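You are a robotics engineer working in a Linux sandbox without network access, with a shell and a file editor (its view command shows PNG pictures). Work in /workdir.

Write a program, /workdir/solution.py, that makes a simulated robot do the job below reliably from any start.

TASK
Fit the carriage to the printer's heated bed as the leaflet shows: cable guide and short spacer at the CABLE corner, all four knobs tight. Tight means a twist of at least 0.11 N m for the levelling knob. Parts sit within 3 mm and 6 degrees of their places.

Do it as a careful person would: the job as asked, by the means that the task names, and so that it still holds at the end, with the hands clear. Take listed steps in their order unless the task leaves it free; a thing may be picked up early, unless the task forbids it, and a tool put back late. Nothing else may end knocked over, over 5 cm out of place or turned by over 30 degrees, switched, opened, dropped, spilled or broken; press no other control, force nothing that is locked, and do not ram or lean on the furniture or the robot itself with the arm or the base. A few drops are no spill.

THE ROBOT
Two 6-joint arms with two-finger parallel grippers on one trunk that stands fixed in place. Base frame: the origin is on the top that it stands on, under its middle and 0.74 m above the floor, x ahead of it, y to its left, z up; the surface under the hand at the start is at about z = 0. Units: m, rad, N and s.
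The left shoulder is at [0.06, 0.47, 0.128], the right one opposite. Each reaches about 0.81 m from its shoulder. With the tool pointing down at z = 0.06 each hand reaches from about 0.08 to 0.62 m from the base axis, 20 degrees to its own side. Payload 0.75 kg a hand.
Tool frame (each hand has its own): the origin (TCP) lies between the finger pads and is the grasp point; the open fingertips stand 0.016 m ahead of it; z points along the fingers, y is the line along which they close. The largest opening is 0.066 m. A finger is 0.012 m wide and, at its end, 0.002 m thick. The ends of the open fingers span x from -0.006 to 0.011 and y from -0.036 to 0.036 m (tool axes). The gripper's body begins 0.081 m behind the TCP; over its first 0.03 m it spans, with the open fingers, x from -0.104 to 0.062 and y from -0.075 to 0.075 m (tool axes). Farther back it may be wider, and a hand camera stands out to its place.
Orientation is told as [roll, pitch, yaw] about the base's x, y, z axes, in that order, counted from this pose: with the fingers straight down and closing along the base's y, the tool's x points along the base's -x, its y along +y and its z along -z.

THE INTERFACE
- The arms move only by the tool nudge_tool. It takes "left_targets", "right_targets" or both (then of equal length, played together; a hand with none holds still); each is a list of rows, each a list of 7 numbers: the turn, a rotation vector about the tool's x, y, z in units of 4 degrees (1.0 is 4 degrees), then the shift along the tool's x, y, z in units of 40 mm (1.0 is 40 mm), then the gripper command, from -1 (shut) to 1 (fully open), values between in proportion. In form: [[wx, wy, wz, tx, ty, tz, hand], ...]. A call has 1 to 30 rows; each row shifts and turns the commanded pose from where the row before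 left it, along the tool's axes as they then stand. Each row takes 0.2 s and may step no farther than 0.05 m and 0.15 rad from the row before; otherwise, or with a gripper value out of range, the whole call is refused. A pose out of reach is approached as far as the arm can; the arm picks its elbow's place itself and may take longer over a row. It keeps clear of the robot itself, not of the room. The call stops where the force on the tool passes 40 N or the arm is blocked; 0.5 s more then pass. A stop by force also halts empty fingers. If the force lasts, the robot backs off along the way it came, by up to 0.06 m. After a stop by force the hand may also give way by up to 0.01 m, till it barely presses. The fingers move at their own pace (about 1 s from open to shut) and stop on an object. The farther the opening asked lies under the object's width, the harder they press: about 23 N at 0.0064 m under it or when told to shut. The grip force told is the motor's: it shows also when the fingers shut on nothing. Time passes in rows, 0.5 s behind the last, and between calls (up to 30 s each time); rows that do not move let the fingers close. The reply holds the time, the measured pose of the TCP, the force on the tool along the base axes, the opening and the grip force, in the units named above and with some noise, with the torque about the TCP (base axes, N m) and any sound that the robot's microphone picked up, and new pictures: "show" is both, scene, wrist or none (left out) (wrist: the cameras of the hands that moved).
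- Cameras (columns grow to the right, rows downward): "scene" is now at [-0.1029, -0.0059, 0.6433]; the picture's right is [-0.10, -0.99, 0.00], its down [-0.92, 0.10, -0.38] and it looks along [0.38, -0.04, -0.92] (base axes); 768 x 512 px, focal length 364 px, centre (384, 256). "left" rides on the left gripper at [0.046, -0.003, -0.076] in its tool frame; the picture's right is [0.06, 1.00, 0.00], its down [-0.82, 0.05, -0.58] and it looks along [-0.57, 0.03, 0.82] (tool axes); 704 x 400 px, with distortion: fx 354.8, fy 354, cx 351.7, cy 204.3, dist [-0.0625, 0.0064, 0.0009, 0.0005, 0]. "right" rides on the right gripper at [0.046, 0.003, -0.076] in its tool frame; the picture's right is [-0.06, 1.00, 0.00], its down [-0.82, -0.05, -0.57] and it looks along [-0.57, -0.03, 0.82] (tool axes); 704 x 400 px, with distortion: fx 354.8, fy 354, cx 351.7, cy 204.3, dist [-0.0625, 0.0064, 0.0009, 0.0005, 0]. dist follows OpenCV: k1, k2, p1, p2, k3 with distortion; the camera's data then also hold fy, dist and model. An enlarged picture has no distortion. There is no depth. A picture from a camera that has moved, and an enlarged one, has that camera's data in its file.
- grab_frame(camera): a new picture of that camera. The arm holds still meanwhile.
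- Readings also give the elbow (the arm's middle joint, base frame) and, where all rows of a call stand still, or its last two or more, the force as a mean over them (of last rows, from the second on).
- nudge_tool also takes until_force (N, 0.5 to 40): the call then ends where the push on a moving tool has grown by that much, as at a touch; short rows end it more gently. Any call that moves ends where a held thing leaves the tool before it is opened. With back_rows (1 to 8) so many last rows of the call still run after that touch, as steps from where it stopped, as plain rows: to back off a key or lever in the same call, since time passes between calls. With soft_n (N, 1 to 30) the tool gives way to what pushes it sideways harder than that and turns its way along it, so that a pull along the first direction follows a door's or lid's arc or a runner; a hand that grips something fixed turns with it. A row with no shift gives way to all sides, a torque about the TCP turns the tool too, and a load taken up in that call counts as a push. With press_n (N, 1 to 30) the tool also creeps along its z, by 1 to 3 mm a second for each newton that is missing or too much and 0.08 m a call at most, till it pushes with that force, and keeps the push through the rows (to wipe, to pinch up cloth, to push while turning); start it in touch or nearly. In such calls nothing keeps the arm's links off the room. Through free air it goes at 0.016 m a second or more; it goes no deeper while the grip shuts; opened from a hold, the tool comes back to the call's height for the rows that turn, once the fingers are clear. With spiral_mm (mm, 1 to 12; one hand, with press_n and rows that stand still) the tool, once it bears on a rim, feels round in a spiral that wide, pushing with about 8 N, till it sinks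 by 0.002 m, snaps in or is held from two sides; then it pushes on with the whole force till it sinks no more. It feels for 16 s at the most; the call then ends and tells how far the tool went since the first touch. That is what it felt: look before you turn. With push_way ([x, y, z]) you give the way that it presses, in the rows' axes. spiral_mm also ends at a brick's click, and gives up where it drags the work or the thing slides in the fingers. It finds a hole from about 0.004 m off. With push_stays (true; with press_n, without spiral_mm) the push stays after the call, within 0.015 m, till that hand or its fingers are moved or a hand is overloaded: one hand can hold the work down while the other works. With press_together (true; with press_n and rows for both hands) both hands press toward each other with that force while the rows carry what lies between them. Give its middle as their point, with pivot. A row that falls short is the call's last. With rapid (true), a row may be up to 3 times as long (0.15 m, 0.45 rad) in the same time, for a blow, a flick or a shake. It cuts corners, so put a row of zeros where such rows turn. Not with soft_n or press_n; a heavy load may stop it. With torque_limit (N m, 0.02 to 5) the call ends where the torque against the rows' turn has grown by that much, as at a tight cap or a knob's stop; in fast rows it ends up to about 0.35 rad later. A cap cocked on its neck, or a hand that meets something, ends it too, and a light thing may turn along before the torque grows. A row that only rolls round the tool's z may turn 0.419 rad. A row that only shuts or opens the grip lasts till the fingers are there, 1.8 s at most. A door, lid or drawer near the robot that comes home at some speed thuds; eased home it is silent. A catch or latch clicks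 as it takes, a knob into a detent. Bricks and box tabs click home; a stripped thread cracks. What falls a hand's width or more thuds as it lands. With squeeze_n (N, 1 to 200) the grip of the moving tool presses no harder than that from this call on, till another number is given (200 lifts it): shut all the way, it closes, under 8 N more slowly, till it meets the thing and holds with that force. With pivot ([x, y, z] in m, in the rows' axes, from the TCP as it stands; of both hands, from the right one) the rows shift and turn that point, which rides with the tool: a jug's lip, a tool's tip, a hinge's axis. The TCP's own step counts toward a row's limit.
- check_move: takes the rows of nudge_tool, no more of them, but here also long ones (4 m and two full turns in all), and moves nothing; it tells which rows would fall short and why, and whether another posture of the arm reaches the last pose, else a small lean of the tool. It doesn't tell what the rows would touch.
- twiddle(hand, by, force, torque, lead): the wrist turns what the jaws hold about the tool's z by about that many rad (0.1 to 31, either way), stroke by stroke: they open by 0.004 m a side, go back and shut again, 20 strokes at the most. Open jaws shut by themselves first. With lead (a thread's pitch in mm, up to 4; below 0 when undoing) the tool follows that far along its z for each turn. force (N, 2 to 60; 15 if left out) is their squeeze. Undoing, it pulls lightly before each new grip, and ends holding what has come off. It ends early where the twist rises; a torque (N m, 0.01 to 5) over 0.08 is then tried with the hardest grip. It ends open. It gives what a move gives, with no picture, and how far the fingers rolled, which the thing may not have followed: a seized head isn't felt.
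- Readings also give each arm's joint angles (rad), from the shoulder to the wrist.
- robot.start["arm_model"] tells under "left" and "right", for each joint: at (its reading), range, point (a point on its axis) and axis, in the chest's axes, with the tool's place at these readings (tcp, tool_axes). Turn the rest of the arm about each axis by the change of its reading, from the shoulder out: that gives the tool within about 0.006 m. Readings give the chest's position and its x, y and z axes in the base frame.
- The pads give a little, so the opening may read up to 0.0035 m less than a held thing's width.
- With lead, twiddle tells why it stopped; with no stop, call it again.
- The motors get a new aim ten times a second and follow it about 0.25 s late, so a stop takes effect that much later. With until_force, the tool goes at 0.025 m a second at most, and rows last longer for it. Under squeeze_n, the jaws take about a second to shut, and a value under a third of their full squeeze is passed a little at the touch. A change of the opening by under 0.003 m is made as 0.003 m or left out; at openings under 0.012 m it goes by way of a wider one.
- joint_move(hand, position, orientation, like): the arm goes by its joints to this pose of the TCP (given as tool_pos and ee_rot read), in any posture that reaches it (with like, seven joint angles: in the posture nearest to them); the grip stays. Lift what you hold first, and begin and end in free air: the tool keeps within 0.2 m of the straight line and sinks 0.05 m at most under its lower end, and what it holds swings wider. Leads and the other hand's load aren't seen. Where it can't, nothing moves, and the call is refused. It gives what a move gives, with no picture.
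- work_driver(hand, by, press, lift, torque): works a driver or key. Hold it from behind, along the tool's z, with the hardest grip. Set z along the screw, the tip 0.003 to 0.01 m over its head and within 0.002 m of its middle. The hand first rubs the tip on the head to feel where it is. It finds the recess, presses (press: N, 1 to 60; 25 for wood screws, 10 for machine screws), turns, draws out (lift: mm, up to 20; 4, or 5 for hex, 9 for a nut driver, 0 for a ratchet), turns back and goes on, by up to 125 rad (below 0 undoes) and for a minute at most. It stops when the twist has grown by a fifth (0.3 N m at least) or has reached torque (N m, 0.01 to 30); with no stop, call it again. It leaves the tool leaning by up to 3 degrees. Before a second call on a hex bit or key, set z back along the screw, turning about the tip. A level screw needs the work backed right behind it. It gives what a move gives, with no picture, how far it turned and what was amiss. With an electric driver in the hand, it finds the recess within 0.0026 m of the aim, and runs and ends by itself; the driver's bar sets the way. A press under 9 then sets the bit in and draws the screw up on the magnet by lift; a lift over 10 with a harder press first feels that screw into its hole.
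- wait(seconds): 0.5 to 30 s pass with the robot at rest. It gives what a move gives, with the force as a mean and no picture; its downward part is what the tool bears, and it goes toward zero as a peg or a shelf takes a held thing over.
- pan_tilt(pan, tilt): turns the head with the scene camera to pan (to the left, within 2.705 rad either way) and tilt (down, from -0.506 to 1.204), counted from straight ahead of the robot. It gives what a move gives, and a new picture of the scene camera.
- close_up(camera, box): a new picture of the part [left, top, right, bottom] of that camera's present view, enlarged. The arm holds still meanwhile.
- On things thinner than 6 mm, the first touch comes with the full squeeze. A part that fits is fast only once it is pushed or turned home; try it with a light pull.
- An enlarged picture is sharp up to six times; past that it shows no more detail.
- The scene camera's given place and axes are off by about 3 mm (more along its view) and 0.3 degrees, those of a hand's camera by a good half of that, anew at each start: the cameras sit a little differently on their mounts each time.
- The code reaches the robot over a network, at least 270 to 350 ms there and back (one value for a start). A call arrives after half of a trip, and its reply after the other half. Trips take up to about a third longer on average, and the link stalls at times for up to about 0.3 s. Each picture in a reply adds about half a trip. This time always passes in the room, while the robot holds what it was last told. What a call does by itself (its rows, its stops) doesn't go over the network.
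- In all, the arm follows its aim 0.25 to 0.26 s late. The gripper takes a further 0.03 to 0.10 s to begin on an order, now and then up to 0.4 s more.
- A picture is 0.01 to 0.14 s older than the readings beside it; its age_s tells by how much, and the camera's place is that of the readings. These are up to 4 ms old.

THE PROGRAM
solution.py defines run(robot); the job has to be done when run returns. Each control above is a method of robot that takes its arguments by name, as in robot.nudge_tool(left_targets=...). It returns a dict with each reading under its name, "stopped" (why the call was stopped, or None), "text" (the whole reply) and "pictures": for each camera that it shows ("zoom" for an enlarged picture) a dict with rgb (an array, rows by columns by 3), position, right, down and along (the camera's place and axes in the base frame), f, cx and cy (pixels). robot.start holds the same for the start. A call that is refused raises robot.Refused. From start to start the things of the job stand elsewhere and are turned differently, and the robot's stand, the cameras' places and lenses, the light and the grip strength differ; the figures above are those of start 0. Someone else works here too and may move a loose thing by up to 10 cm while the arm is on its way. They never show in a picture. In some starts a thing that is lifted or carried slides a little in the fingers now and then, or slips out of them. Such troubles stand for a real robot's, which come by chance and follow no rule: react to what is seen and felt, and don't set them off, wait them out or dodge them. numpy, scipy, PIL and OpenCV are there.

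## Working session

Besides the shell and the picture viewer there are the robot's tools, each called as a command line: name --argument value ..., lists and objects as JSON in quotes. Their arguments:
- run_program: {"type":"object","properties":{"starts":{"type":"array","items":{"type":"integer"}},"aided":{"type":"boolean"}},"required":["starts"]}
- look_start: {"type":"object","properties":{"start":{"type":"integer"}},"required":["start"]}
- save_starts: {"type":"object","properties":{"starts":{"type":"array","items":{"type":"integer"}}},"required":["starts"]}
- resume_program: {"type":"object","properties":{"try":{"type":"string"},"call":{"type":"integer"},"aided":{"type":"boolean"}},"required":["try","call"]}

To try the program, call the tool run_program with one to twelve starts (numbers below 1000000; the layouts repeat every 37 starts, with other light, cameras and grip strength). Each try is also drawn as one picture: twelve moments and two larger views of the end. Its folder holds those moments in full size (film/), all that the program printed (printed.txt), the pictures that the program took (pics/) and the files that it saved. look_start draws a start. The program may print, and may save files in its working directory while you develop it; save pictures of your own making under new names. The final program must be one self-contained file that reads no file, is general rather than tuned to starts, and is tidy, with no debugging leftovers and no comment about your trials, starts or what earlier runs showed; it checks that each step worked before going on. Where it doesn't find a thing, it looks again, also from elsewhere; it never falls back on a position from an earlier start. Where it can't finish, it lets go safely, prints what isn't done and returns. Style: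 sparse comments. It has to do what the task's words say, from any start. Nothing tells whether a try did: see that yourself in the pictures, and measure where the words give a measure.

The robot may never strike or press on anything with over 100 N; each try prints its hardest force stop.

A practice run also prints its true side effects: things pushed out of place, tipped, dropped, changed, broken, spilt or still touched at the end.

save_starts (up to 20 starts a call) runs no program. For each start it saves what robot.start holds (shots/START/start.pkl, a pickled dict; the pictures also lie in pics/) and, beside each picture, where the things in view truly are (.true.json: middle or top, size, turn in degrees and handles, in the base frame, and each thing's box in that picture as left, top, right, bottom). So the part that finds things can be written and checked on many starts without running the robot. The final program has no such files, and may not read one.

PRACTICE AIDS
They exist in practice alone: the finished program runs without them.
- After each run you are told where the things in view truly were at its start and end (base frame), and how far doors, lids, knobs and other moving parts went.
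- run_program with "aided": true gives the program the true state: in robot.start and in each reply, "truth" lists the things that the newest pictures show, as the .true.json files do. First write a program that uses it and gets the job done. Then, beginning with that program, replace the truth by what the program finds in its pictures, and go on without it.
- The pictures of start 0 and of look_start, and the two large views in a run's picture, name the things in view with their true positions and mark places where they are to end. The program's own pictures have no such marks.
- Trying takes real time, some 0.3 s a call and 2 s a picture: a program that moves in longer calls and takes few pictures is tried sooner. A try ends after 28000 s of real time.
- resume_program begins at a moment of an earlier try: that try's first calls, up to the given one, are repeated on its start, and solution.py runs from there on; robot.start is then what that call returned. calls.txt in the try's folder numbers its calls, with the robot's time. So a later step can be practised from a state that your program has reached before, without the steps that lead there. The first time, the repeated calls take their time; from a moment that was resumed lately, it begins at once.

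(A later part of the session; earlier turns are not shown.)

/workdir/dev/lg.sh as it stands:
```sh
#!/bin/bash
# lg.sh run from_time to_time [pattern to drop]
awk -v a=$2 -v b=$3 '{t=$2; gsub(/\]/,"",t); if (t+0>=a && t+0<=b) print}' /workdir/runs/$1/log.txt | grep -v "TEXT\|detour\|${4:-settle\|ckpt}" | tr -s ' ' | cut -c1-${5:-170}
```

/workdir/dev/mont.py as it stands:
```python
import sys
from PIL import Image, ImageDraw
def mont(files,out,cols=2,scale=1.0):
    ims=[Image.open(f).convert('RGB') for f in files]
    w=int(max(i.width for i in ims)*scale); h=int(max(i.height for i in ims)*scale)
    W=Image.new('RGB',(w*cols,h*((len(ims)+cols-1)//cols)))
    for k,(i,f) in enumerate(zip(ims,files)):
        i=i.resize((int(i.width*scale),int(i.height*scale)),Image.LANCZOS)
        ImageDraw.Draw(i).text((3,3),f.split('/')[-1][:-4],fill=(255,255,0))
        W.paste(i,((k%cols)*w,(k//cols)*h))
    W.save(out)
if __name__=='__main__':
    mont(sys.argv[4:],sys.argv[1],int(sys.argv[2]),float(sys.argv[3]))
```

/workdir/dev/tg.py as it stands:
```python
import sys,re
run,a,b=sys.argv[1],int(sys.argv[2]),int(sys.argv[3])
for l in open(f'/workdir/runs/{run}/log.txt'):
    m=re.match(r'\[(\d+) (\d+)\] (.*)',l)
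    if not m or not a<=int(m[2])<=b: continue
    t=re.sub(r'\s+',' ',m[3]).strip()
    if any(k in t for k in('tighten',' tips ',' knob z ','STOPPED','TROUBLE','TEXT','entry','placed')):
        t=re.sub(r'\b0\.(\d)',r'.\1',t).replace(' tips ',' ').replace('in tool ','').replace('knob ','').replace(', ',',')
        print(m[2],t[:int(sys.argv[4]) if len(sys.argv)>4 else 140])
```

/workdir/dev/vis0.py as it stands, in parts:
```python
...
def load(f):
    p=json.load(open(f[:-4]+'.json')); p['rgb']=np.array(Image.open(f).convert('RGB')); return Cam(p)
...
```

```bash
cd /workdir; python3 dev/tg.py 015_start7 1010 1565 135 | grep -v "shut\|TEXT" | sed 's/ bed.*\],/ /' | awk 'NR<=130'
```

```text
1025 entry short 6.1 at [ .58 -.43 6.1 -3.79 -9.79 -.17]
1037 entry short 5.2 at [ .65 .02 5.18 13.66 4.73 -.47]
1052 entry short .3 at [-1.04 .1 .29 1.14 1.5 -.54]
1058 placed .86 off [-.63 .65 -3.25] [-.64 -.93 -.23]
1060 tighten right variant 3 stroke -2.8 2.8
1083 stroke 0 z 27.60 [-.12 .18 -.35] truth [([.213,-.085,.038],4.0,0)] -97.0)]
1089 end [ 1.45 -1.19 29.62] q6 2.781 lead 19 tau -.107 F [-1.5,-6.1,.5] w .0376 g 32.2
1094 stroke 1 z 27.11 [ .38 .3 -1.98] truth [([.212,-.085,.037],45.0,0)] -98.0)]
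1102 end [ 3.17 -3.07 28.56] q6 2.783 lead 17 tau -.049 F [-2.0,-4.9,-.5] w .0386 g 32.4
1106 stroke 2 z 26.18 [ 1.14 -2.07 -1.52] truth [([.21,-.086,.036],83.0,0)] -98.0)]
1111 creep [ 3.07 -3.27 29.07] q6 -2.560 lead 10 tau -.079 F [-2.1,-5.6,1.0] w .0388 g 32.9
1112 creep [ 3.11 -3.7 29.16] q6 -2.314 lead 14 tau -.036 F [-1.8,-2.1,-.6] w .0388 g 32.8
1113 creep [ 2.98 -3.63 29.16] q6 -2.066 lead 16 tau -.028 F [-1.3,-1.0,-.2] w .0388 g 33.5
1114 creep [ 2.67 -3.65 29.16] q6 -1.811 lead 11 tau -.053 F [-.1,-.1,-.5] w .0388 g 32.7
1115 creep [ 2.24 -3.6 29.07] q6 -1.565 lead 15 tau -.062 F [.2,.9,-.2] w .0388 g 32.9
1116 creep [ 2.03 -3.43 29.07] q6 -1.314 lead 14 tau .030 F [-.7,.4,.1] w .0388 g 32.6
1117 creep [ 2.31 -3.27 28.97] q6 -1.059 lead 9 tau -.042 F [-.2,-1.3,.4] w .0388 g 33.1
1118 creep [ 2.28 -3.19 28.97] q6 -.813 lead 13 tau -.013 F [-1.0,-.8,-.4] w .0388 g 32.7
1120 creep [ 2.38 -3.04 28.88] q6 -.560 lead 10 tau -.061 F [-.3,-1.1,-1.2] w .0388 g 32.9
1121 creep [ 2.43 -2.82 29.08] q6 -.316 lead 16 tau -.093 F [-.9,-.3,.0] w .0388 g 33.3
1122 creep [ 2.54 -2.63 29.08] q6 -.065 lead 15 tau -.063 F [1.5,1.3,-.6] w .0388 g 32.7
1123 creep [ 2.6 -2.3 29.08] q6 .186 lead 14 tau -.047 F [2.3,.5,-.5] w .0388 g 33.1
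1124 creep [ 2.86 -2.15 29.08] q6 .441 lead 9 tau -.059 F [2.5,3.0,.0] w .0388 g 33.2
1125 creep [ 2.97 -2.15 29.08] q6 .688 lead 12 tau -.069 F [.8,.7,.5] w .0388 g 32.6
1126 creep [ 2.88 -2.27 29.08] q6 .937 lead 13 tau -.058 F [.3,-2.9,-.6] w .0388 g 32.7
1127 creep [ 2.93 -2.46 29.08] q6 1.188 lead 12 tau -.049 F [.7,-.9,1.6] w .0388 g 33.0
1128 creep [ 2.95 -2.57 29.07] q6 1.435 lead 15 tau -.056 F [.5,2.1,.5] w .0388 g 33.3
1129 creep [ 3.06 -2.67 28.97] q6 1.686 lead 14 tau -.034 F [2.3,3.2,1.7] w .0388 g 32.7
1130 creep [ 3.06 -2.7 28.96] q6 1.936 lead 14 tau -.107 F [.6,.0,-.1] w .0388 g 32.2
1132 creep [ 3.1 -3. 28.96] q6 2.182 lead 18 tau -.006 F [-1.7,-4.3,.3] w .0388 g 33.0
1133 creep [ 2.96 -3.38 28.96] q6 2.441 lead 9 tau .061 F [-1.1,-2.0,.4] w .0388 g 32.6
1133 end [ 2.96 -3.38 28.96] q6 2.441 lead 9 tau .061 F [-1.1,-2.0,.4] w .0388 g 32.6
1137 stroke 3 z 25.72 [-.12 -2.05 -.35] truth [([.209,-.086,.036],143.0,0)] -98.0)]
1141 creep [ 2.52 -3.11 29.38] q6 -2.565 lead 15 tau -.079 F [-.3,-1.1,-.2] w .0388 g 33.3
1142 creep [ 2.54 -3.13 29.37] q6 -2.312 lead 12 tau -.072 F [-.2,-1.6,.5] w .0388 g 33.3
1143 creep [ 2.43 -3.15 29.38] q6 -2.063 lead 13 tau -.055 F [1.0,1.4,-.1] w .0388 g 32.9
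1144 creep [ 2.52 -3.14 29.37] q6 -1.813 lead 13 tau -.063 F [2.0,5.8,1.5] w .0388 g 32.8
1145 creep [ 2.52 -3.14 29.37] q6 -1.564 lead 14 tau -.061 F [3.5,6.5,2.9] w .0388 g 33.6
1146 creep [ 2.52 -3.16 29.27] q6 -1.314 lead 14 tau -.073 F [-.5,.1,-.5] w .0388 g 33.3
1147 creep [ 2.51 -3.13 29.28] q6 -1.064 lead 14 tau -.082 F [-.9,-.8,.8] w .0388 g 33.1
1148 creep [ 2.5 -3.04 29.18] q6 -.815 lead 15 tau -.051 F [1.9,4.6,-.3] w .0388 g 33.0
1149 creep [ 2.58 -3.03 29.18] q6 -.567 lead 17 tau -.062 F [.7,4.6,-.9] w .0388 g 32.6
1150 creep [ 2.58 -3.04 29.17] q6 -.315 lead 15 tau -.077 F [.8,.6,-.7] w .0388 g 32.7
1152 creep [ 2.59 -3.06 29.17] q6 -.066 lead 16 tau -.067 F [-.7,-1.0,.9] w .0388 g 33.0
1153 creep [ 2.59 -3.15 29.17] q6 .181 lead 19 tau -.077 F [.8,-.3,.2] w .0388 g 33.4
1154 creep [ 2.61 -3.18 29.26] q6 .429 lead 21 tau -.079 F [-.2,-.3,.0] w .0388 g 32.9
1155 creep [ 2.49 -3.19 29.27] q6 .681 lead 19 tau -.096 F [-.6,-.6,.2] w .0388 g 32.8
1156 creep [ 2.53 -3.26 29.27] q6 .938 lead 12 tau -.028 F [2.7,3.6,-.1] w .0388 g 32.4
1157 creep [ 2.42 -3.31 29.26] q6 1.180 lead 20 tau -.090 F [-1.4,-2.3,.8] w .0388 g 32.5
1158 creep [ 2.4 -3.28 29.27] q6 1.433 lead 17 tau -.072 F [.2,2.4,.3] w .0388 g 33.1
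1159 creep [ 2.33 -3.3 29.27] q6 1.683 lead 17 tau -.061 F [.1,.7,.6] w .0388 g 33.7
1160 creep [ 2.3 -3.19 29.27] q6 1.932 lead 18 tau -.070 F [1.4,4.7,.5] w .0388 g 32.8
1161 creep [ 2.41 -3.18 29.17] q6 2.184 lead 16 tau -.020 F [3.4,6.2,-.6] w .0388 g 32.4
1162 creep [ 2.52 -3.18 29.17] q6 2.429 lead 21 tau -.070 F [1.3,1.5,.1] w .0388 g 33.3
1162 end [ 2.52 -3.18 29.17] q6 2.429 lead 21 tau -.070 F [1.3,1.5,.1] w .0388 g 33.3
1167 stroke 4 z 25.21 [-.47 -.24 .38] truth [([.21,-.087,.035],-157.0,0)] -98.0)]
1171 creep [ 2.54 -2.63 29.68] q6 -2.569 lead 19 tau -.075 F [.9,5.7,1.7] w .0388 g 32.5
1172 creep [ 2.53 -2.65 29.58] q6 -2.316 lead 16 tau -.048 F [.7,.3,-.4] w .0388 g 32.7
1173 creep [ 2.54 -2.65 29.58] q6 -2.070 lead 20 tau -.077 F [1.3,1.2,.5] w .0388 g 33.0
1174 creep [ 2.55 -2.76 29.57] q6 -1.819 lead 19 tau -.054 F [.2,2.2,1.1] w .0388 g 32.6
1175 creep [ 2.57 -2.76 29.57] q6 -1.569 lead 19 tau -.034 F [.4,2.8,.8] w .0388 g 32.9
1176 creep [ 2.66 -2.84 29.47] q6 -1.312 lead 12 tau -.026 F [.6,-.2,.2] w .0388 g 32.9
1177 creep [ 2.65 -2.84 29.47] q6 -1.071 lead 21 tau -.085 F [-.6,-1.2,.9] w .0388 g 33.2
1178 creep [ 2.66 -2.93 29.47] q6 -.819 lead 19 tau -.064 F [-1.5,.2,1.1] w .0388 g 33.1
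1180 creep [ 2.59 -2.97 29.57] q6 -.572 lead 22 tau -.086 F [-1.2,-.7,-.1] w .0388 g 32.8
1181 creep [ 2.6 -3.07 29.47] q6 -.321 lead 21 tau -.074 F [.3,.5,-.1] w .0388 g 33.3
1182 creep [ 2.61 -3.18 29.46] q6 -.071 lead 21 tau -.123 F [-1.1,-.1,.4] w .0388 g 33.1
1183 creep [ 2.61 -3.26 29.47] q6 .186 lead 14 tau -.025 F [1.5,2.2,.1] w .0388 g 32.9
1184 creep [ 2.54 -3.4 29.56] q6 .425 lead 25 tau -.087 F [-.2,-1.1,-.3] w .0388 g 33.4
1185 creep [ 2.46 -3.48 29.56] q6 .686 lead 14 tau .001 F [1.5,2.6,.2] w .0388 g 32.4
1186 creep [ 2.35 -3.53 29.66] q6 .928 lead 22 tau -.087 F [-1.6,-2.3,-.4] w .0388 g 32.9
1187 creep [ 2.33 -3.41 29.67] q6 1.186 lead 14 tau .002 F [-.6,-1.8,-.7] w .0388 g 32.3
1188 creep [ 2.21 -3.31 29.67] q6 1.433 lead 17 tau -.101 F [-1.4,-3.2,.3] w .0388 g 32.9
1189 creep [ 2.13 -3.33 29.77] q6 1.679 lead 21 tau -.042 F [-.8,-.3,.0] w .0388 g 33.0
1190 creep [ 2.09 -3.24 29.67] q6 1.924 lead 26 tau -.058 F [1.6,5.6,.6] w .0388 g 32.4
1192 creep [ 2.19 -3.13 29.57] q6 2.180 lead 20 tau -.007 F [-1.2,-2.1,.3] w .0388 g 33.3
1193 creep [ 2.16 -3.01 29.48] q6 2.430 lead 20 tau -.045 F [3.6,6.7,2.7] w .0388 g 33.0
1193 end [ 2.16 -3.01 29.48] q6 2.430 lead 20 tau -.045 F [3.6,6.7,2.7] w .0388 g 33.0
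1198 stroke 5 z 24.72 [-.26 -.72 .86] truth [([.21,-.087,.035],-96.0,0)] -98.0)]
1201 creep [ 2.75 -2.43 29.79] q6 -2.563 lead 13 tau -.030 F [.5,-.5,-.2] w .0388 g 33.3
1202 creep [ 2.75 -2.44 29.79] q6 -2.318 lead 18 tau -.097 F [.9,.6,.2] w .0388 g 32.8
1203 creep [ 2.76 -2.43 29.79] q6 -2.064 lead 14 tau -.044 F [2.4,5.0,1.5] w .0388 g 33.1
1204 creep [ 2.74 -2.46 29.69] q6 -1.815 lead 15 tau -.086 F [.8,-.5,-.2] w .0388 g 33.2
1206 creep [ 2.85 -2.54 29.68] q6 -1.568 lead 18 tau -.083 F [.7,.7,.5] w .0388 g 33.3
1206 creep [ 2.88 -2.52 29.69] q6 -1.318 lead 18 tau -.062 F [.9,.1,.1] w .0388 g 32.9
1208 creep [ 2.86 -2.54 29.68] q6 -1.067 lead 17 tau -.031 F [1.1,1.8,.8] w .0388 g 33.2
1209 creep [ 2.85 -2.64 29.58] q6 -.817 lead 17 tau -.032 F [.9,.1,-.1] w .0388 g 33.3
1210 creep [ 2.88 -2.63 29.58] q6 -.568 lead 18 tau -.055 F [.0,-2.0,.3] w .0388 g 32.5
1211 creep [ 2.88 -2.74 29.58] q6 -.314 lead 14 tau -.067 F [.6,.6,-.9] w .0388 g 33.0
1212 creep [ 2.87 -2.73 29.58] q6 -.068 lead 18 tau -.065 F [.9,1.5,2.0] w .0388 g 33.5
1213 creep [ 2.91 -2.85 29.58] q6 .184 lead 16 tau -.075 F [1.2,.8,-.3] w .0388 g 32.8
1214 creep [ 2.89 -2.87 29.57] q6 .431 lead 19 tau -.042 F [-2.4,-7.2,-.8] w .0388 g 32.8
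1215 creep [ 2.81 -2.99 29.57] q6 .679 lead 21 tau -.086 F [-1.1,-.2,.0] w .0388 g 33.0
1216 creep [ 2.8 -2.99 29.57] q6 .929 lead 21 tau -.044 F [-.2,1.6,.6] w .0388 g 32.8
1217 creep [ 2.72 -3.03 29.57] q6 1.175 lead 25 tau -.113 F [.0,.2,.0] w .0388 g 32.1
1218 creep [ 2.58 -3.04 29.57] q6 1.426 lead 24 tau -.112 F [-.6,.0,.8] w .0388 g 32.9
1219 creep [ 2.59 -3.03 29.57] q6 1.678 lead 22 tau -.039 F [-.5,.9,-.5] w .0388 g 32.5
1220 creep [ 2.48 -2.96 29.57] q6 1.927 lead 23 tau -.046 F [-.2,1.3,.2] w .0388 g 33.0
1221 creep [ 2.57 -2.93 29.58] q6 2.177 lead 23 tau -.060 F [-.7,1.6,-.7] w .0388 g 32.8
1222 creep [ 2.58 -2.94 29.57] q6 2.429 lead 21 tau -.067 F [-.2,.9,.3] w .0388 g 32.8
1222 end [ 2.58 -2.94 29.57] q6 2.429 lead 21 tau -.067 F [-.2,.9,.3] w .0388 g 32.8
1227 stroke 6 z 24.20 [-.43 -.55 1.68] truth [([.21,-.087,.034],-35.0,0)] -98.0)]
1230 creep [ 2.61 -2.2 29.99] q6 -2.570 lead 20 tau -.057 F [.4,1.0,-.3] w .0388 g 32.8
1232 creep [ 2.63 -2.19 29.89] q6 -2.321 lead 21 tau -.099 F [.0,.7,.6] w .0388 g 33.2
1233 creep [ 2.63 -2.31 29.88] q6 -2.071 lead 21 tau -.076 F [1.3,1.0,1.2] w .0388 g 33.1
1234 creep [ 2.63 -2.32 29.88] q6 -1.823 lead 23 tau -.046 F [1.0,-.3,-.4] w .0388 g 33.1
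1235 creep [ 2.73 -2.31 29.88] q6 -1.575 lead 25 tau -.017 F [.9,.2,.6] w .0388 g 32.7
1236 creep [ 2.63 -2.4 29.78] q6 -1.318 lead 18 tau -.033 F [-.5,-4.2,.6] w .0388 g 33.4
1237 creep [ 2.66 -2.51 29.78] q6 -1.063 lead 13 tau -.026 F [-1.7,-4.3,-.2] w .0388 g 33.1
1238 creep [ 2.75 -2.61 29.78] q6 -.820 lead 20 tau -.053 F [.4,1.2,-.2] w .0388 g 32.3
1239 creep [ 2.78 -2.7 29.78] q6 -.574 lead 24 tau -.086 F [.8,-.6,.3] w .0388 g 32.8
1240 creep [ 2.78 -2.81 29.77] q6 -.326 lead 26 tau -.056 F [-2.3,-5.3,.8] w .0388 g 33.0
1241 creep [ 2.82 -2.94 29.76] q6 -.073 lead 23 tau -.094 F [-.1,.3,.3] w .0388 g 32.4
1242 creep [ 2.72 -3.05 29.77] q6 .174 lead 26 tau -.073 F [1.3,2.5,.7] w .0388 g 32.8
1244 creep [ 2.71 -3.08 29.56] q6 .419 lead 31 tau -.055 F [.8,-.2,-.2] w .0388 g 32.9
1244 end [ 2.71 -3.08 29.56] q6 .419 lead 31 tau -.055 F [.8,-.2,-.2] w .0388 g 32.9
1245 done z 23.74 [-.62 -.03 1.92] truth [([.21,-.087,.034],140.0,0)] -98.0)]
1248 creep [ 2.51 -2.9 29.77] q6 .447 lead 23 tau -.058 F [.4,-1.8,-.3] w .0388 g 32.8
1249 creep [ 2.52 -3.01 29.76] q6 .471 lead 19 tau -.090 F [.2,-1.6,-.3] w .0388 g 33.1
1250 creep [ 2.51 -3.01 29.76] q6 .486 lead 24 tau -.051 F [-.2,-.4,.5] w .0388 g 33.4
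1251 creep [ 2.51 -2.99 29.77] q6 .511 lead 19 tau -.099 F [-.2,-.7,.1] w .0388 g 33.3
1252 creep [ 2.52 -3. 29.76] q6 .527 lead 23 tau -.072 F [-2.3,-3.6,-.1] w .0388 g 33.1
1253 creep [ 2.51 -3.01 29.76] q6 .545 lead 25 tau -.063 F [-1.2,-3.2,-.2] w .0388 g 32.6
1254 creep [ 2.52 -3. 29.76] q6 .565 lead 25 tau -.082 F [-1.2,-3.3,-.1] w .0388 g 32.7
1255 creep [ 2.42 -2.96 29.77] q6 .599 lead 11 tau .000 F [1.1,.3,1.5] w .0388 g 32.7
1256 creep [ 2.42 -2.97 29.77] q6 .609 lead 21 tau -.112 F [-2.3,-2.3,.9] w .0388 g 32.6
1258 creep [ 2.41 -2.97 29.77] q6 .635 lead 15 tau -.070 F [.0,-1.6,.6] w .0388 g 33.1
1259 creep [ 2.42 -2.97 29.77] q6 .654 lead 16 tau -.069 F [.9,-1.7,-.2] w .0388 g 32.9
1260 creep [ 2.41 -2.97 29.77] q6 .668 lead 22 tau -.101 F [-1.3,-4.3,-.4] w .0388 g 33.2
1261 probed z 23.68 [-.41 -.02 2.09] truth [([.21,-.087,.034],127.0,0)] -98.0)]
```

```bash
cd /workdir; f(){ python3 dev/tg.py $1 $2 $3 150 | grep -v "shut\|TEXT" | sed 's/F \[[^]]*\]//' ; }; f 015_start7 1262 1565 | tail -32; echo; f 015_start9 700 980 | tail -34
```

```text
1314 placed .85 off [-.19 .72 -1.96] [-1.2 -0. -.21]
1316 tighten left variant 0 stroke 2.8 -2.8
1336 stroke 0 z 29.54 [-1.31 -.76 -.02] truth [([.231,.061,.038],-86.0,0)] bed [([.295,-.023],-98.0)]
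1341 end [-.07 -.38 32.33] q6 2.792 lead 8 tau -.056  w .0388 g 33.1
1346 stroke 1 z 28.57 [-.34 .38 -3.14] truth [([.23,.062,.037],-46.0,0)] bed [([.294,-.023],-98.0)]
1355 end [-2.62 -2.75 29.43] q6 2.787 lead 13 tau -.062  w .0376 g 32.6
1360 stroke 2 z 27.91 [-.16 -.24 -2.46] truth [([.229,.063,.036],-5.0,0)] bed [([.293,-.022],-98.0)]
1370 end [-2.36 -2.55 30.15] q6 2.792 lead 8 tau -.012  w .038 g 31.2
1375 stroke 3 z 27.06 [ .16 -.15 -.5 ] truth [([.229,.063,.036],31.0,0)] bed [([.292,-.021],-98.0)]
1381 end [-2.22 -2.99 30.87] q6 2.785 lead 15 tau -.075  w .0388 g 33.3
1386 stroke 4 z 26.65 [ .12 -.19 .7 ] truth [([.228,.063,.035],70.0,0)] bed [([.292,-.021],-98.0)]
1392 end [-1.03 -1.88 31.34] q6 2.792 lead 8 tau .035  w .0378 g 33.1
1397 stroke 5 z 26.26 [ .66 -.4 .58] truth [([.229,.063,.035],113.0,0)] bed [([.293,-.022],-98.0)]
1403 end [-2.84 -2.88 31.16] q6 2.788 lead 12 tau -.049  w .0378 g 33.5
1408 stroke 6 z 25.43 [-.72 -.09 1.95] truth [([.229,.064,.034],149.0,0)] bed [([.292,-.021],-98.0)]
1416 STOPPED stopped in row 13 (left hand): the torque grew by the amount asked; the commanded pose is now the measured one :: lead [ .81 -19.39 -6.9 6. -2
1416 stop [-2.58 -1.33 31.32] q6 1.995 lead -0 tau .200  w .0378 g 29.9
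1417 backed [-2.77 -2.02 31.34] q6 1.189 lead 6 tau .125  w .0376 g 29.3
1418 creep [-2.89 -1.93 31.33] q6 1.224 lead 32 tau -.128  w .0376 g 29.1
1420 creep [-2.95 -1.73 31.32] q6 1.275 lead 40 tau -.156  w .0376 g 29.1
1420 end [-2.95 -1.73 31.32] q6 1.275 lead 40 tau -.156  w .0376 g 29.1
1421 done z 24.75 [-3.21 .45 2.57] truth [([.227,.062,.033],-96.0,0)] bed [([.292,-.022],-97.0)]
1424 creep [-3.04 -1.72 31.31] q6 1.299 lead 37 tau -.115  w .0376 g 33.1
1425 probed z 24.78 [-3.32 .26 2.6 ] truth [([.227,.062,.033],-97.0,0)] bed [([.292,-.022],-97.0)]
1536 entry short 2.0 at [ 2.09 -2.21 2.01 -17.41 -9.64 -.51]
1541 placed .14 off [ 1.49 -1.17 -2.38] [.55 1.01 .03]
1541 TROUBLE the does not sit in its place
1550 TROUBLE the bed is not seen
1553 TROUBLE the bed is not seen
1556 TROUBLE the bed is not seen
1559 TROUBLE the bed is not seen
1562 TROUBLE the bed is not seen

735 entry short -1.5 at [-.39 1.04 -1.46 -1.05 1.71 -4.01]
740 placed .86 off [-.37 .75 -3.24] [-.95 -.78 -.06]
743 tighten left variant 0 stroke 2.8 -2.8
766 stroke 0 z 28.46 [-1.46 -.47 -1.17] truth [([.379,.053,.038],-176.0,0)] bed [([.307,-.025],-87.0)]
773 end [-.66 .02 29.92] q6 2.793 lead 7 tau -.060  w .038 g 24.0
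778 stroke 1 z 27.74 [-.31 -.02 -2.13] truth [([.377,.053,.037],-137.0,0)] bed [([.306,-.026],-87.0)]
786 end [-1.44 -1.12 29.07] q6 2.789 lead 11 tau -.021  w .0389 g 23.4
792 stroke 2 z 27.26 [-.57 -.6 -2.07] truth [([.377,.053,.036],-98.0,0)] bed [([.306,-.025],-87.0)]
800 end [-1.53 -2.16 29.35] q6 2.796 lead 4 tau -.019  w .0386 g 24.2
805 stroke 3 z 26.67 [-.81 -.24 -.61] truth [([.376,.054,.036],-56.0,0)] bed [([.305,-.026],-87.0)]
812 end [-1.32 -1.24 29.85] q6 2.797 lead 3 tau -.053  w .0377 g 24.2
816 stroke 4 z 25.78 [-1.25 -.13 -.02] truth [([.376,.054,.035],-18.0,0)] bed [([.305,-.025],-87.0)]
823 end [-1.41 -1.54 29.76] q6 2.787 lead 13 tau .012  w .0383 g 22.5
828 stroke 5 z 25.31 [-2.03 .79 .7 ] truth [([.374,.054,.035],18.0,0)] bed [([.304,-.025],-87.0)]
835 end [-1.48 -2.28 30.24] q6 2.799 lead 1 tau -.025  w .0389 g 23.6
840 stroke 6 z 24.64 [-2.11 1.25 1.78] truth [([.374,.055,.034],58.0,0)] bed [([.304,-.025],-86.0)]
846 STOPPED stopped in row 14 (left hand): the torque grew by the amount asked; the commanded pose is now the measured one :: lead [ 2.98 -20.3 -21.32 3.6
846 stop [-1.17 -.74 30.45] q6 2.399 lead -0 tau .250  w .038 g 24.0
848 backed [-2.52 -.39 30.5 ] q6 1.583 lead 15 tau .089  w .038 g 24.3
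849 creep [-2.42 -.29 30.4 ] q6 1.616 lead 42 tau -.099  w .038 g 24.0
849 end [-2.42 -.29 30.4 ] q6 1.616 lead 42 tau -.099  w .038 g 24.0
851 done z 24.37 [-2.77 -.02 2.21] truth [([.375,.054,.033],166.0,0)] bed [([.304,-.025],-87.0)]
854 creep [-2.39 .14 30.61] q6 1.638 lead 40 tau -.119  w .038 g 23.7
856 probed z 24.37 [-2.72 -.65 1.54] truth [([.375,.053,.033],165.0,0)] bed [([.304,-.026],-87.0)]
964 entry short 2.4 at [ 3.31 -.72 2.45 -9.2 -17.99 -.47]
970 placed .22 off [ 3.47 -.75 -2.19] [.59 .22 .14]
970 TROUBLE the does not sit in its place
```

```bash
cd /workdir; f(){ python3 dev/tg.py $1 $2 $3 150 | grep -v "shut\|TEXT" | sed 's/F \[[^]]*\]//' ; }; f 015_start10 500 1480 | awk '/creep/{c++; if(c%6 && $0 !~ /tau -\.[2-9]|tau -\.1[4-9]/) next} {print}' | sed 's/ \[[^]]*\] q6/ q6/; s/ \[[^]]*\] truth//' | cut -c1-110
```

```text
561 entry carriage short .9 at [ .44 .41 .88 11.78 -2.63 -2.44]
567 placed carriage .94 off [-.15 -.02 -.58] [.2 .36 .05]
637 entry short -.6 at [-.67 .41 -.64 2.16 .61 3.69]
643 placed .85 off [ .28 1.23 -3.34] [-.95 -1.15 -.09]
646 tighten right variant 1 stroke -2.8 2.8
676 stroke 0 z 27.09 [([.231,-.01,.038],62.0,0)] bed [([.308,-.083],1.0)]
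685 end q6 2.788 lead 12 tau -.029  w .0384 g 3.5
691 stroke 1 z 26.34 [([.231,-.011,.037],103.0,0)] bed [([.308,-.084],1.0)]
700 end q6 2.797 lead 3 tau -.014  w .0395 g 5.2
706 stroke 2 z 25.63 [([.23,-.011,.036],142.0,0)] bed [([.306,-.084],1.0)]
716 end q6 2.784 lead 16 tau -.049  w .0395 g 5.7
720 stroke 3 z 25.06 [([.229,-.011,.036],-176.0,0)] bed [([.306,-.085],1.0)]
729 end q6 2.796 lead 4 tau -.091  w .0384 g 3.7
734 stroke 4 z 24.27 [([.229,-.013,.035],-136.0,0)] bed [([.306,-.086],1.0)]
742 end q6 2.790 lead 10 tau .021  w .0395 g 6.5
748 stroke 5 z 23.84 [([.229,-.013,.035],-97.0,0)] bed [([.306,-.086],2.0)]
756 end q6 2.788 lead 12 tau .020  w .0388 g 5.0
757 done z 23.25 [([.229,-.013,.034],-53.0,0)] bed [([.306,-.086],2.0)]
773 creep q6 -2.684 lead 4 tau -.063  w .038 g 22.3
779 creep q6 -2.563 lead 3 tau -.038  w .038 g 21.8
781 probed z 23.49 [([.229,-.014,.034],-66.0,0)] bed [([.307,-.086],2.0)]
894 entry short -1.4 at [ .31 .47 -1.38 1.74 5. .03]
900 placed .82 off [-.26 .78 .63] [-.84 .7 .21]
902 tighten right variant 2 stroke -2.8 2.8
924 stroke 0 z 32.15 [([.383,-.16,.038],38.0,0)] bed [([.307,-.087],1.0)]
932 end q6 2.785 lead 15 tau .005  w .0384 g 8.5
938 stroke 1 z 31.26 [([.383,-.16,.037],78.0,0)] bed [([.306,-.087],1.0)]
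948 end q6 2.784 lead 16 tau -.067  w .0391 g 8.3
953 stroke 2 z 30.65 [([.382,-.159,.036],117.0,0)] bed [([.305,-.086],1.0)]
963 end q6 2.784 lead 16 tau -.048  w .0391 g 8.5
968 stroke 3 z 30.07 [([.381,-.16,.036],157.0,0)] bed [([.305,-.087],1.0)]
976 end q6 2.794 lead 6 tau -.057  w .0384 g 8.2
982 stroke 4 z 29.42 [([.381,-.161,.035],-163.0,0)] bed [([.305,-.087],1.0)]
989 end q6 2.792 lead 8 tau .013  w .0391 g 8.2
995 stroke 5 z 28.82 [([.381,-.161,.035],-124.0,0)] bed [([.305,-.087],1.0)]
1002 end q6 2.791 lead 9 tau -.100  w .0395 g 8.2
1008 stroke 6 z 28.17 [([.381,-.161,.034],-83.0,0)] bed [([.305,-.087],1.0)]
1016 end q6 2.797 lead 3 tau -.030  w .0304 g 7.7
1026 TROUBLE the is not where it was seen
1037 tighten right variant 2 stroke -2.8 2.8
1060 stroke 0 z 26.94 [([.421,-.193,.033],-10.0,0)] bed [([.343,-.121],3.0)]
1066 STOPPED stopped in row 3 (right hand): the torque grew by the amount asked; the commanded pose is now the
1066 end q6 -2.492 lead 0 tau .035  w .0388 g 10.1
1068 done z 26.59 [([.42,-.193,.033],-11.0,0)] bed [([.342,-.121],2.0)]
1073 creep q6 -2.490 lead 38 tau -.275  w .038 g 22.1
1075 probed z 26.60 [([.42,-.193,.033],-11.0,0)] bed [([.342,-.121],2.0)]
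1124 TROUBLE the left arm does not reach there
1142 STOPPED None :: lead [ -1.47 38.13 -102.88 2.53 36.08 -3.41]
1216 entry short .1 at [ .5 -.18 .09 -5.12 -6.53 4.81]
1222 placed .86 off [-.78 .59 -2.06] [-.36 -.76 -0. ]
1225 tighten right variant 3 stroke -2.8 2.8
1248 stroke 0 z 28.97 [([.271,-.199,.038],-144.0,0)] bed [([.343,-.121],2.0)]
1254 end q6 2.785 lead 15 tau -.039  w .0388 g 22.4
1259 stroke 1 z 28.33 [([.27,-.198,.037],-103.0,0)] bed [([.342,-.12],2.0)]
1266 end q6 2.777 lead 23 tau -.095  w .0376 g 22.1
1272 stroke 2 z 27.66 [([.269,-.199,.036],-63.0,0)] bed [([.342,-.121],2.0)]
1279 end q6 2.779 lead 21 tau -.072  w .0388 g 21.8
1284 stroke 3 z 27.10 [([.268,-.199,.036],-25.0,0)] bed [([.341,-.122],2.0)]
1290 end q6 2.782 lead 18 tau -.022  w .0388 g 21.8
1295 stroke 4 z 26.23 [([.268,-.2,.035],16.0,0)] bed [([.341,-.123],2.0)]
1302 creep q6 -1.810 lead 10 tau .020  w .038 g 21.6
1308 creep q6 -.314 lead 14 tau -.070  w .0376 g 21.6
1314 creep q6 1.188 lead 12 tau .036  w .0376 g 21.8
1320 end q6 2.437 lead 13 tau .005  w .0376 g 21.7
1325 stroke 5 z 26.00 [([.268,-.201,.035],76.0,0)] bed [([.341,-.123],2.0)]
1328 creep q6 -2.562 lead 12 tau .007  w .0376 g 22.1
1335 creep q6 -1.066 lead 16 tau -.075  w .0376 g 22.3
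1342 creep q6 .437 lead 13 tau -.041  w .0376 g 21.3
1348 creep q6 1.940 lead 10 tau .005  w .0376 g 22.1
1350 end q6 2.435 lead 15 tau -.005  w .0376 g 21.9
1356 stroke 6 z 25.26 [([.268,-.201,.034],136.0,0)] bed [([.341,-.124],2.0)]
1363 creep q6 -1.824 lead 24 tau -.057  w .0376 g 22.3
1370 creep q6 -.319 lead 19 tau -.016  w .0376 g 22.3
1376 creep q6 1.181 lead 19 tau -.080  w .0376 g 22.0
1382 creep q6 2.420 lead 30 tau -.163  w .0376 g 22.6
1382 end q6 2.420 lead 30 tau -.163  w .0376 g 22.6
1386 stroke 7 z 24.86 [([.268,-.201,.033],-162.0,0)] bed [([.341,-.123],2.0)]
1390 creep q6 -2.590 lead 40 tau -.283  w .0376 g 21.3
1390 end q6 -2.590 lead 40 tau -.283  w .0376 g 21.3
1391 done z 24.80 [([.268,-.2,.033],-175.0,0)] bed [([.341,-.123],2.0)]
1394 creep q6 -2.560 lead 30 tau -.193  w .038 g 21.6
1397 probed z 24.85 [([.268,-.2,.033],-175.0,0)] bed [([.341,-.123],2.0)]
1445 TROUBLE the left arm does not reach there
1453 TROUBLE the left arm does not reach there
1458 TROUBLE the left arm does not reach there
1462 TROUBLE the left arm does not reach there
1467 TROUBLE the left arm does not reach there
1471 TROUBLE the left arm does not reach there
```

```bash
cd /workdir; python3 dev/tg.py 015_start10 1368 1400 150 | sed 's/ \[[^]]*\] q6/ q6/' | cut -c1-100; grep -h "torque grew" -B1 -A1 runs/015_start9/moves.txt | cut -c1-330; grep "TEXT" runs/015_start{7,9,10}/log.txt | cut -d' ' -f6- | cut -c1-110 | sed 's/row [0-9]*/row/' | sort | uniq -c; tail -5 runs/015_start10/printed.txt
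```

```text
1368 creep q6 -.563 lead 13 tau -.038 F [1.9,.9,5.5] w .0376 g 22.0
1370 creep q6 -.319 lead 19 tau -.016 F [.2,-.4,3.6] w .0376 g 22.3
1370 creep q6 -.071 lead 21 tau -.066 F [.6,2.4,6.1] w .0376 g 22.0
1372 creep q6 .184 lead 16 tau -.076 F [-1.4,-1.0,6.0] w .0376 g 22.3
1373 creep q6 .432 lead 18 tau -.094 F [.6,1.9,2.5] w .0376 g 22.0
1374 creep q6 .687 lead 13 tau .027 F [-2.8,-3.1,-.7] w .0376 g 22.0
1375 creep q6 .923 lead 27 tau -.042 F [.5,3.8,3.1] w .0376 g 22.3
1376 creep q6 1.181 lead 19 tau -.080 F [-1.8,-.4,1.1] w .0376 g 22.0
1377 creep q6 1.434 lead 16 tau -.058 F [-3.6,-3.0,-.2] w .0376 g 21.6
1378 creep q6 1.679 lead 21 tau .012 F [-4.0,-2.6,.1] w .0376 g 21.7
1379 creep q6 1.933 lead 17 tau -.060 F [-3.4,-3.6,.4] w .0376 g 22.4
1380 creep q6 2.177 lead 23 tau -.036 F [-4.1,-5.2,.0] w .0376 g 21.5
1382 creep q6 2.420 lead 30 tau -.163 F [.6,1.4,.6] w .0376 g 22.6
1382 end q6 2.420 lead 30 tau -.163 F [.6,1.4,.6] w .0376 g 22.6
1386 stroke 7 z 24.86 [-1.37 .18 2.58] truth [([.268,-.201,.033],-162.0,0)] bed [([.341,-.123],2.0)]
1389 shut q6 -2.807 lead 7 tau .002 F [-.2,-1.7,-.2] w .0376 g 22.4
1390 creep q6 -2.590 lead 40 tau -.283 F [4.0,4.0,2.8] w .0376 g 21.3
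1390 end q6 -2.590 lead 40 tau -.283 F [4.0,4.0,2.8] w .0376 g 21.3
1391 done z 24.80 [-1.13 .13 2.45] truth [([.268,-.2,.033],-175.0,0)] bed [([.341,-.123],2.0)]
1394 creep q6 -2.560 lead 30 tau -.193 F [3.2,3.5,3.6] w .038 g 21.6
1397 probed z 24.85 [-.97 .04 2.3 ] truth [([.268,-.2,.033],-175.0,0)] bed [([.341,-.123],2.0)]
430 842.0 left p [379.98  49.87  49.84] q [0.9  0.7  1.1  0.03 1.39 2.79] lead [  0.43 -18.43 -24.35   0.2   17.17   5.18] F [0.2, -0.6, -0.1] M [-0.12, 0.09, 0.0] w 0.038 
431 846.2 left p [381.51  51.07  49.74] q [ 0.9   0.7   1.1   0.03  1.39 -2.4 ] lead [   2.98  -20.3   -21.32    3.61   13.75 -401.37] F [-3.8, 4.7, -1.2] M [-0.4, -0.07, -0.23] w 0.038 stopped in row 14 (left hand): the torque grew by the amount asked; the commanded pose is now the measured one
432 847.8 left p [381.84  52.38  49.82] q [ 0.9   0.7   1.1   0.03  1.4  -1.58] lead [  1.68   0.2   -0.16   1.09  -4.28 -15.45] F [0.3, -0.6, 1.3] M [0.02, 0.01, -0.09] w 0.038 
      2 TEXT stopped in row (left hand): the held thing left the tool; the commanded pose is now the measured one
      2 TEXT stopped in row (left hand): the torque grew by the amount asked; the commanded pose is now the measure
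      1 TEXT stopped in row (left hand): the torque grew by the amount asked; the commanded pose is now the measured
      1 TEXT stopped in row (right hand): the torque grew by the amount asked; the commanded pose is now the measure
[1462] TROUBLE the left arm does not reach there
[1467] TROUBLE the left arm does not reach there
[1471] TROUBLE the left arm does not reach there
[1471] fitted 9 slack False
[1471] real 2751
```

```bash
cd /workdir; dev/lg.sh 015_start9 935 972 "settle\|ckpt" 160; echo; dev/lg.sh 015_start7 1510 1552 "settle\|ckpt" 160;  dev/lg.sh 015_start7 1005 1058 "settle\|ckpt\|slide\|sight held" 160
```

```text
[478 935] slide 17.8 told 14.5 went [ -0.01 1.62 -13.67] F [2.3 4.3 5. ]
[479 937] slide 17.8 told 18.6 went [ -0.61 0.93 -18.68] F [2.1 4.9 3.8]
[480 939] gripped 0.0389 held [-0.83 0. 13.56] tilt 0.2
[482 941] sight held 0.86 moved [ 0.34 -0.1 0.65] [0.02 0.24 0. ] width 0.0389
[484 945] sight held 0.81 moved [-0.4 0.06 0.16] [ 0.28 -0.08 -0. ] width 0.0386
[485 945] sight bed 1 1 [0.82 0.8 0.81 0. 0.52] moved [-4.44 -1.99 1.68] [ 0.61 -1.68 0.36]
[491 959] sight held 0.82 moved [-0.18 -0.04 0.14] [ 0.13 -0.22 -0. ] width 0.0386
[491 959] line up 0 miss [ 0.62 -0.26 -0.48] [-0.39 -0.33 0. ]
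[492 962] slide 11.5 told 9.0 went [ 0.04 0.76 -6.76] F [ 2.2 2.6 10.2]
[493 963] slide 11.5 told 13.8 went [ 0.82 1.53 -7.94] F [-1.2 -2.5 9.7]
[494 964] slide 11.5 told 17.4 went [ 1.06 2.13 -9.12] F [ 0.2 0.5 12.8]
[494 964] entry knob short 2.4 at [ 3.31 -0.72 2.45 -9.2 -17.99 -0.47]
[498 970] sight bed 1 1 [0.9 0.48 0.49 0. 0.58] moved [ 1.68 -0.29 2.09] [-0.98 -0.02 0.05]
[499 970] placed knob 0.22 off [ 3.47 -0.75 -2.19] [0.59 0.22 0.14]
[499 970] TROUBLE the knob does not sit in its place

[840 1511] slide 17.4 told 8.0 went [-0.31 0.19 -8.2 ] F [2.8 3.2 4.8]
[841 1513] slide 17.4 told 16.2 went [ -0.91 -0.71 -17.8 ] F [3.5 5.4 4.6]
[842 1515] gripped 0.0384 held [-1.18 0. 14.6 ] tilt 0.4
[844 1517] sight held 0.85 moved [-0.32 -0.26 0.8 ] [ 0.36 -0.25 0. ] width 0.0384
[846 1522] sight held 0.83 moved [ 0.27 0.04 -0.26] [0.11 0.51 0. ] width 0.0384
[847 1522] sight bed 1 1 [0.69 0.83 0.62 0. 0.63] moved [-7.74 1.64 3.54] [ 0.86 -0.41 0.68]
[851 1530] sight held 0.83 moved [-0.28 -0.04 0.31] [-0.02 -0.47 -0. ] width 0.0384
[851 1530] line up 0 miss [-0.16 0.4 1.31] [-0.29 -0.33 0.07]
[852 1532] slide 13.3 told 9.0 went [-0.53 0.91 -9.01] F [2.1 1.6 4.6]
[853 1534] slide 13.3 told 13.3 went [-0.44 1.41 -9.91] F [ 0.7 -0.8 12.9]
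[854 1535] slide 13.3 told 16.7 went [ -0.15 2.12 -11.1 ] F [ 2.5 2.8 16.1]
[855 1536] slide 13.3 told 18.9 went [ -0.07 3.22 -11.31] F [ 1.6 3.4 16.3]
[855 1536] entry knob short 2.0 at [ 2.09 -2.21 2.01 -17.41 -9.64 -0.51]
[859 1541] sight bed 1 1 [0.89 0.7 0.55 0. 0.53] moved [ 0.64 0.42 -0.18] [-0.61 -0.75 0.24]
[860 1541] placed knob 0.14 off [ 1.49 -1.17 -2.38] [0.55 1.01 0.03]
[860 1541] TROUBLE the knob does not sit in its place
[863 1550] bed [ 0.29 -0.02 0. -0. 0.01 -1.7 ] [0.92 0.27 0.97 0. 0.69]
[863 1550] TROUBLE the bed is not seen
[526 1010] gripped 0.0388 held [-1.2 0. 14.06] tilt 0.1
[531 1016] sight bed 1 1 [0.63 0.66 0.72 0. 0.55] moved [-4.86 1.87 -0.32] [ 0.94 -0.36 -0.06]
[534 1021] line up 0 miss [ 0.25 -0.35 0.49] [ 0.13 -0.36 -0.25]
[536 1025] entry knob short 6.1 at [ 0.58 -0.43 6.1 -3.79 -9.79 -0.17]
[540 1028] sight bed 1 1 [0.89 0.65 0.77 0. 0.61] moved [ 0.67 -2.07 1.56] [-0.75 -0.32 0.06]
[543 1034] line up 0 miss [-0.61 0.56 1.16] [ 1.05 0.62 -0.05]
[545 1037] entry knob short 5.2 at [ 0.65 0.02 5.18 13.66 4.73 -0.47]
[549 1040] sight bed 1 1 [0.83 0.69 0.83 0. 0.59] moved [-0.37 1.13 -0.58] [0.75 0.19 0.01]
[553 1049] line up 0 miss [-0.31 0.12 1.11] [ 0.05 0.22 -0.07]
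[555 1052] entry knob short 0.3 at [-1.04 0.1 0.29 1.14 1.5 -0.54]
[559 1058] sight bed 1 1 [0.9 0.73 0.9 0. 0.57] moved [ 0.66 -0.62 3.31] [-1.82 -0.39 -0.37]
[560 1058] placed knob 0.86 off [-0.63 0.65 -3.25] [-0.64 -0.93 -0.23]
```

```bash
cd /workdir; python3 dev/mont.py /tmp/m1.png 2 1 runs/015_start9/ov/{0485_bed,0498_bed}.jpg runs/015_start7/ov/{0847_bed,0859_bed,0531_bed,0559_bed}.jpg; echo ok
```

```text
ok
```

View /tmp/m1.png

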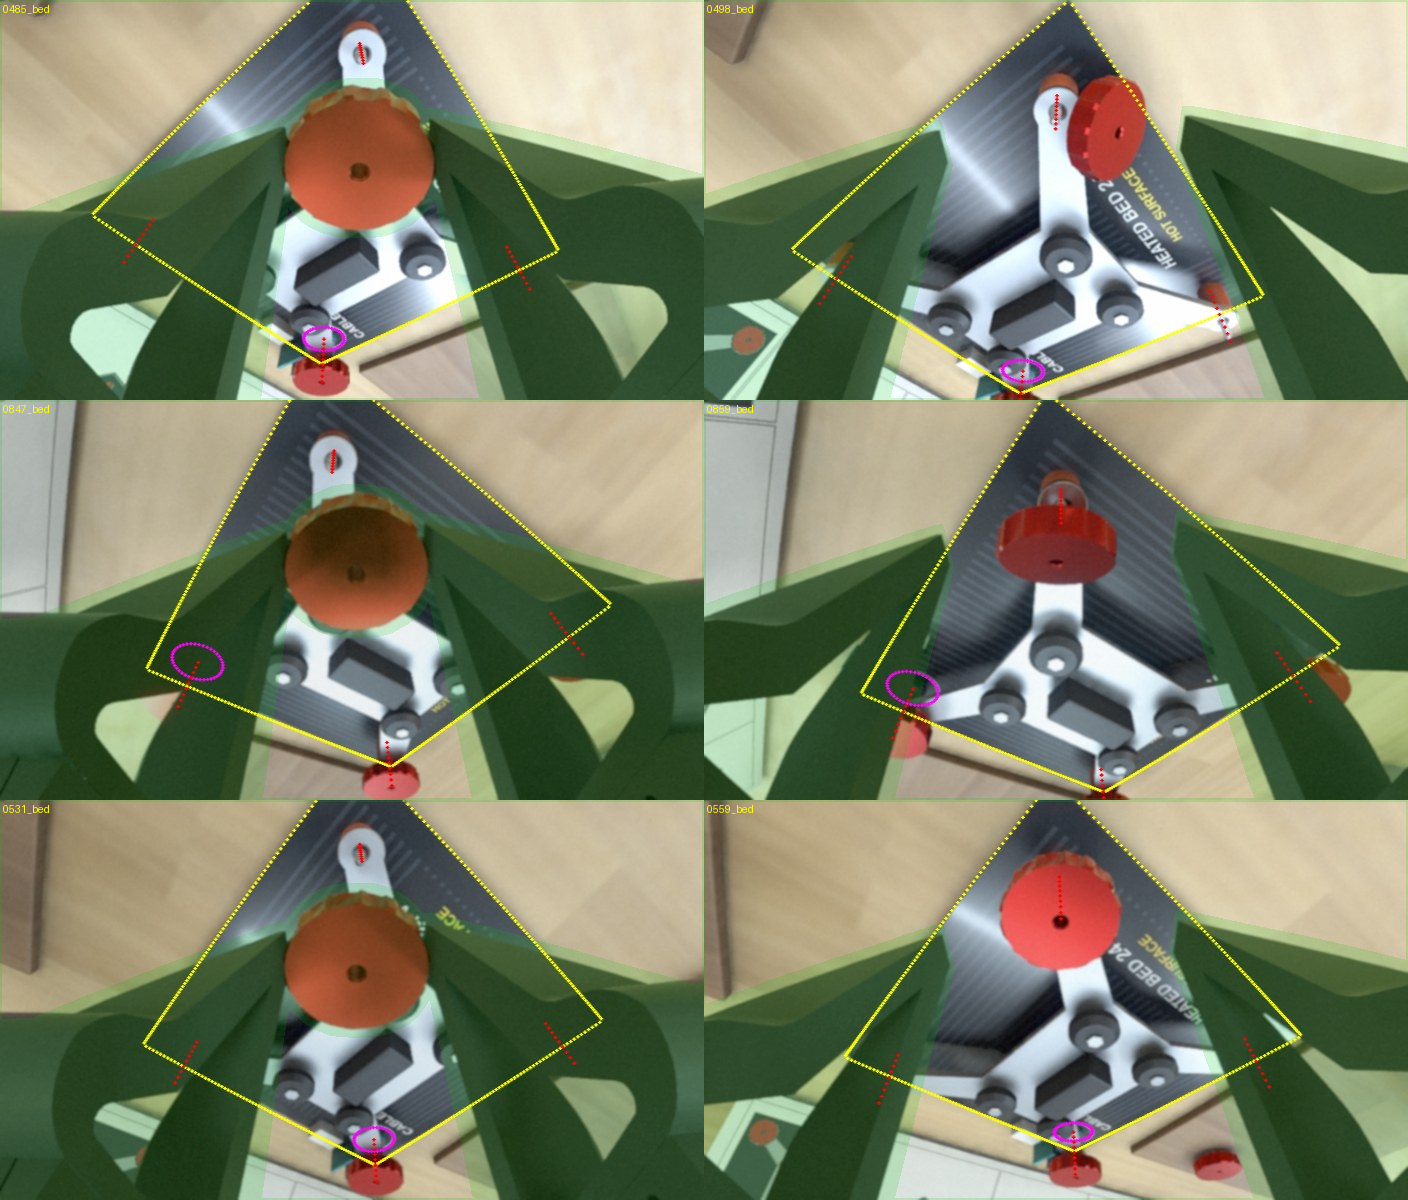

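```bash
cd /workdir; cat dev/d3.py; python3 -c "
import json,glob
t=json.load(open(glob.glob('/workdir/shots/3/pics/*scene*.true.json')[0]))
t=t['things'] if isinstance(t,dict) else t
for x in t: print(x['name'],x['size'],x['foot_top_z'])" | sort -u
```

```text
from d2 import *
def make(p,key):
    t,px,py,bx,by,bz,by0,wx,wy,wr,wz,wr2,wt,hr,hz,ax,ay,a1,a2,er,rh=p
    solids=[box(-px,px,-py,py,0,t),box(-bx,bx,-by,by,2,bz)]; rims=[box(-bx-.3,bx+.3,-by0,by0,t,t)[0]]
    for i,j in CORNERS:
        arm=np.array([[ax,py],[px,ay],[75+a1*.62,75-a1*.78],[75-a2*.62,75+a2*.78]])*[i,j]
        wheel=dict(x=wx*i,y=wy*j,sides=24)
        solids+=[slab(arm[::i*j],0,t),disc(er,0,t,75*i,75*j,sides=24),disc(wr,7.2,wz,**wheel),disc(wr,wz,wt,top=wr2,**wheel)]
        rims+=[circle(rh,t-.8,75*i,75*j),circle(hr,hz,wx*i,wy*j)]
    return Kind('c',Shape(solids,rims,3),cool,18,(0,0,7))
if __name__=='__main__':
    pics,fits=loadrun('008_start0')
    F=[f for f in fits if f[5] and f[5][0]=='carriage' and f[0] in(191,196,200,210,228)]
    data=[(viewof(pics,f),f[5][1],'c',(0.004,0.01)) for f in F]
    for s in (0,7,11):
        L=pickle.load(open(f'/workdir/runs/006_start{s}/log.pkl','rb'))
        o=[o for t in L if t[0]=='scene' for o in t[4]['truth'] if o['name']=='bed carriage'][0]
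        v=View([t for t in L if t[0]=='zcarr'][0][4]['pictures']['zoom'])
        data.append((v,fit_part(v,CARRIAGE,inv(v.pose)@pose([*o['centre'][:2],0.008],turn(EZ*np.radians(o['yaw']))),0.01,(0.01,0.02))[0],'c',(0.004,0.005)))
    p,Ts=refine(make,[4,36,52,9,21.8,19.7,22,23,40,12.4,12.5,9.2,16,3.7,17.7,22,35,7.3,7.3,8.8,2.5],data,range(21),4,0.4)
    K=make(p,0); tiles=[]
    for d,T in zip(data,Ts):
        T,a=fit_part(d[0],K,T,0.002,(0.004,0.01),tinted=False); print(round(a,2),(d[0].pose@T)[:3,3]*1e3,((d[0].pose@T)[:3,3]-(d[0].pose@d[1])[:3,3])*1e3,np.degrees(tilt(d[0].pose@T)).round(2))
        tiles.append(overlay(d[0],T,K.shape,640))
    sheet([tiles[k] for k in(0,3,6)],3,'/tmp/m3.png')
bed carriage [0.168, 0.168, 0.02] [0.008, 0.028]
cable guide [0.018, 0.049, 0.019] [0.008, 0.027]
carriage board [0.19, 0.2, 0.008] [0.0, 0.008]
heated bed [0.2, 0.2, 0.038] [0.0, 0.038]
leaflet [0.42, 0.193, 0.265] [0.0, 0.265]
levelling knob [0.04, 0.04, 0.014] [0.0, 0.014]
levelling knob [0.04, 0.04, 0.014] [0.008, 0.022]
long spacer [0.016, 0.015, 0.018] [0.008, 0.026]
short spacer [0.016, 0.015, 0.014] [0.008, 0.022]
spacer board [0.22, 0.2, 0.012] [0.0, 0.012]
```

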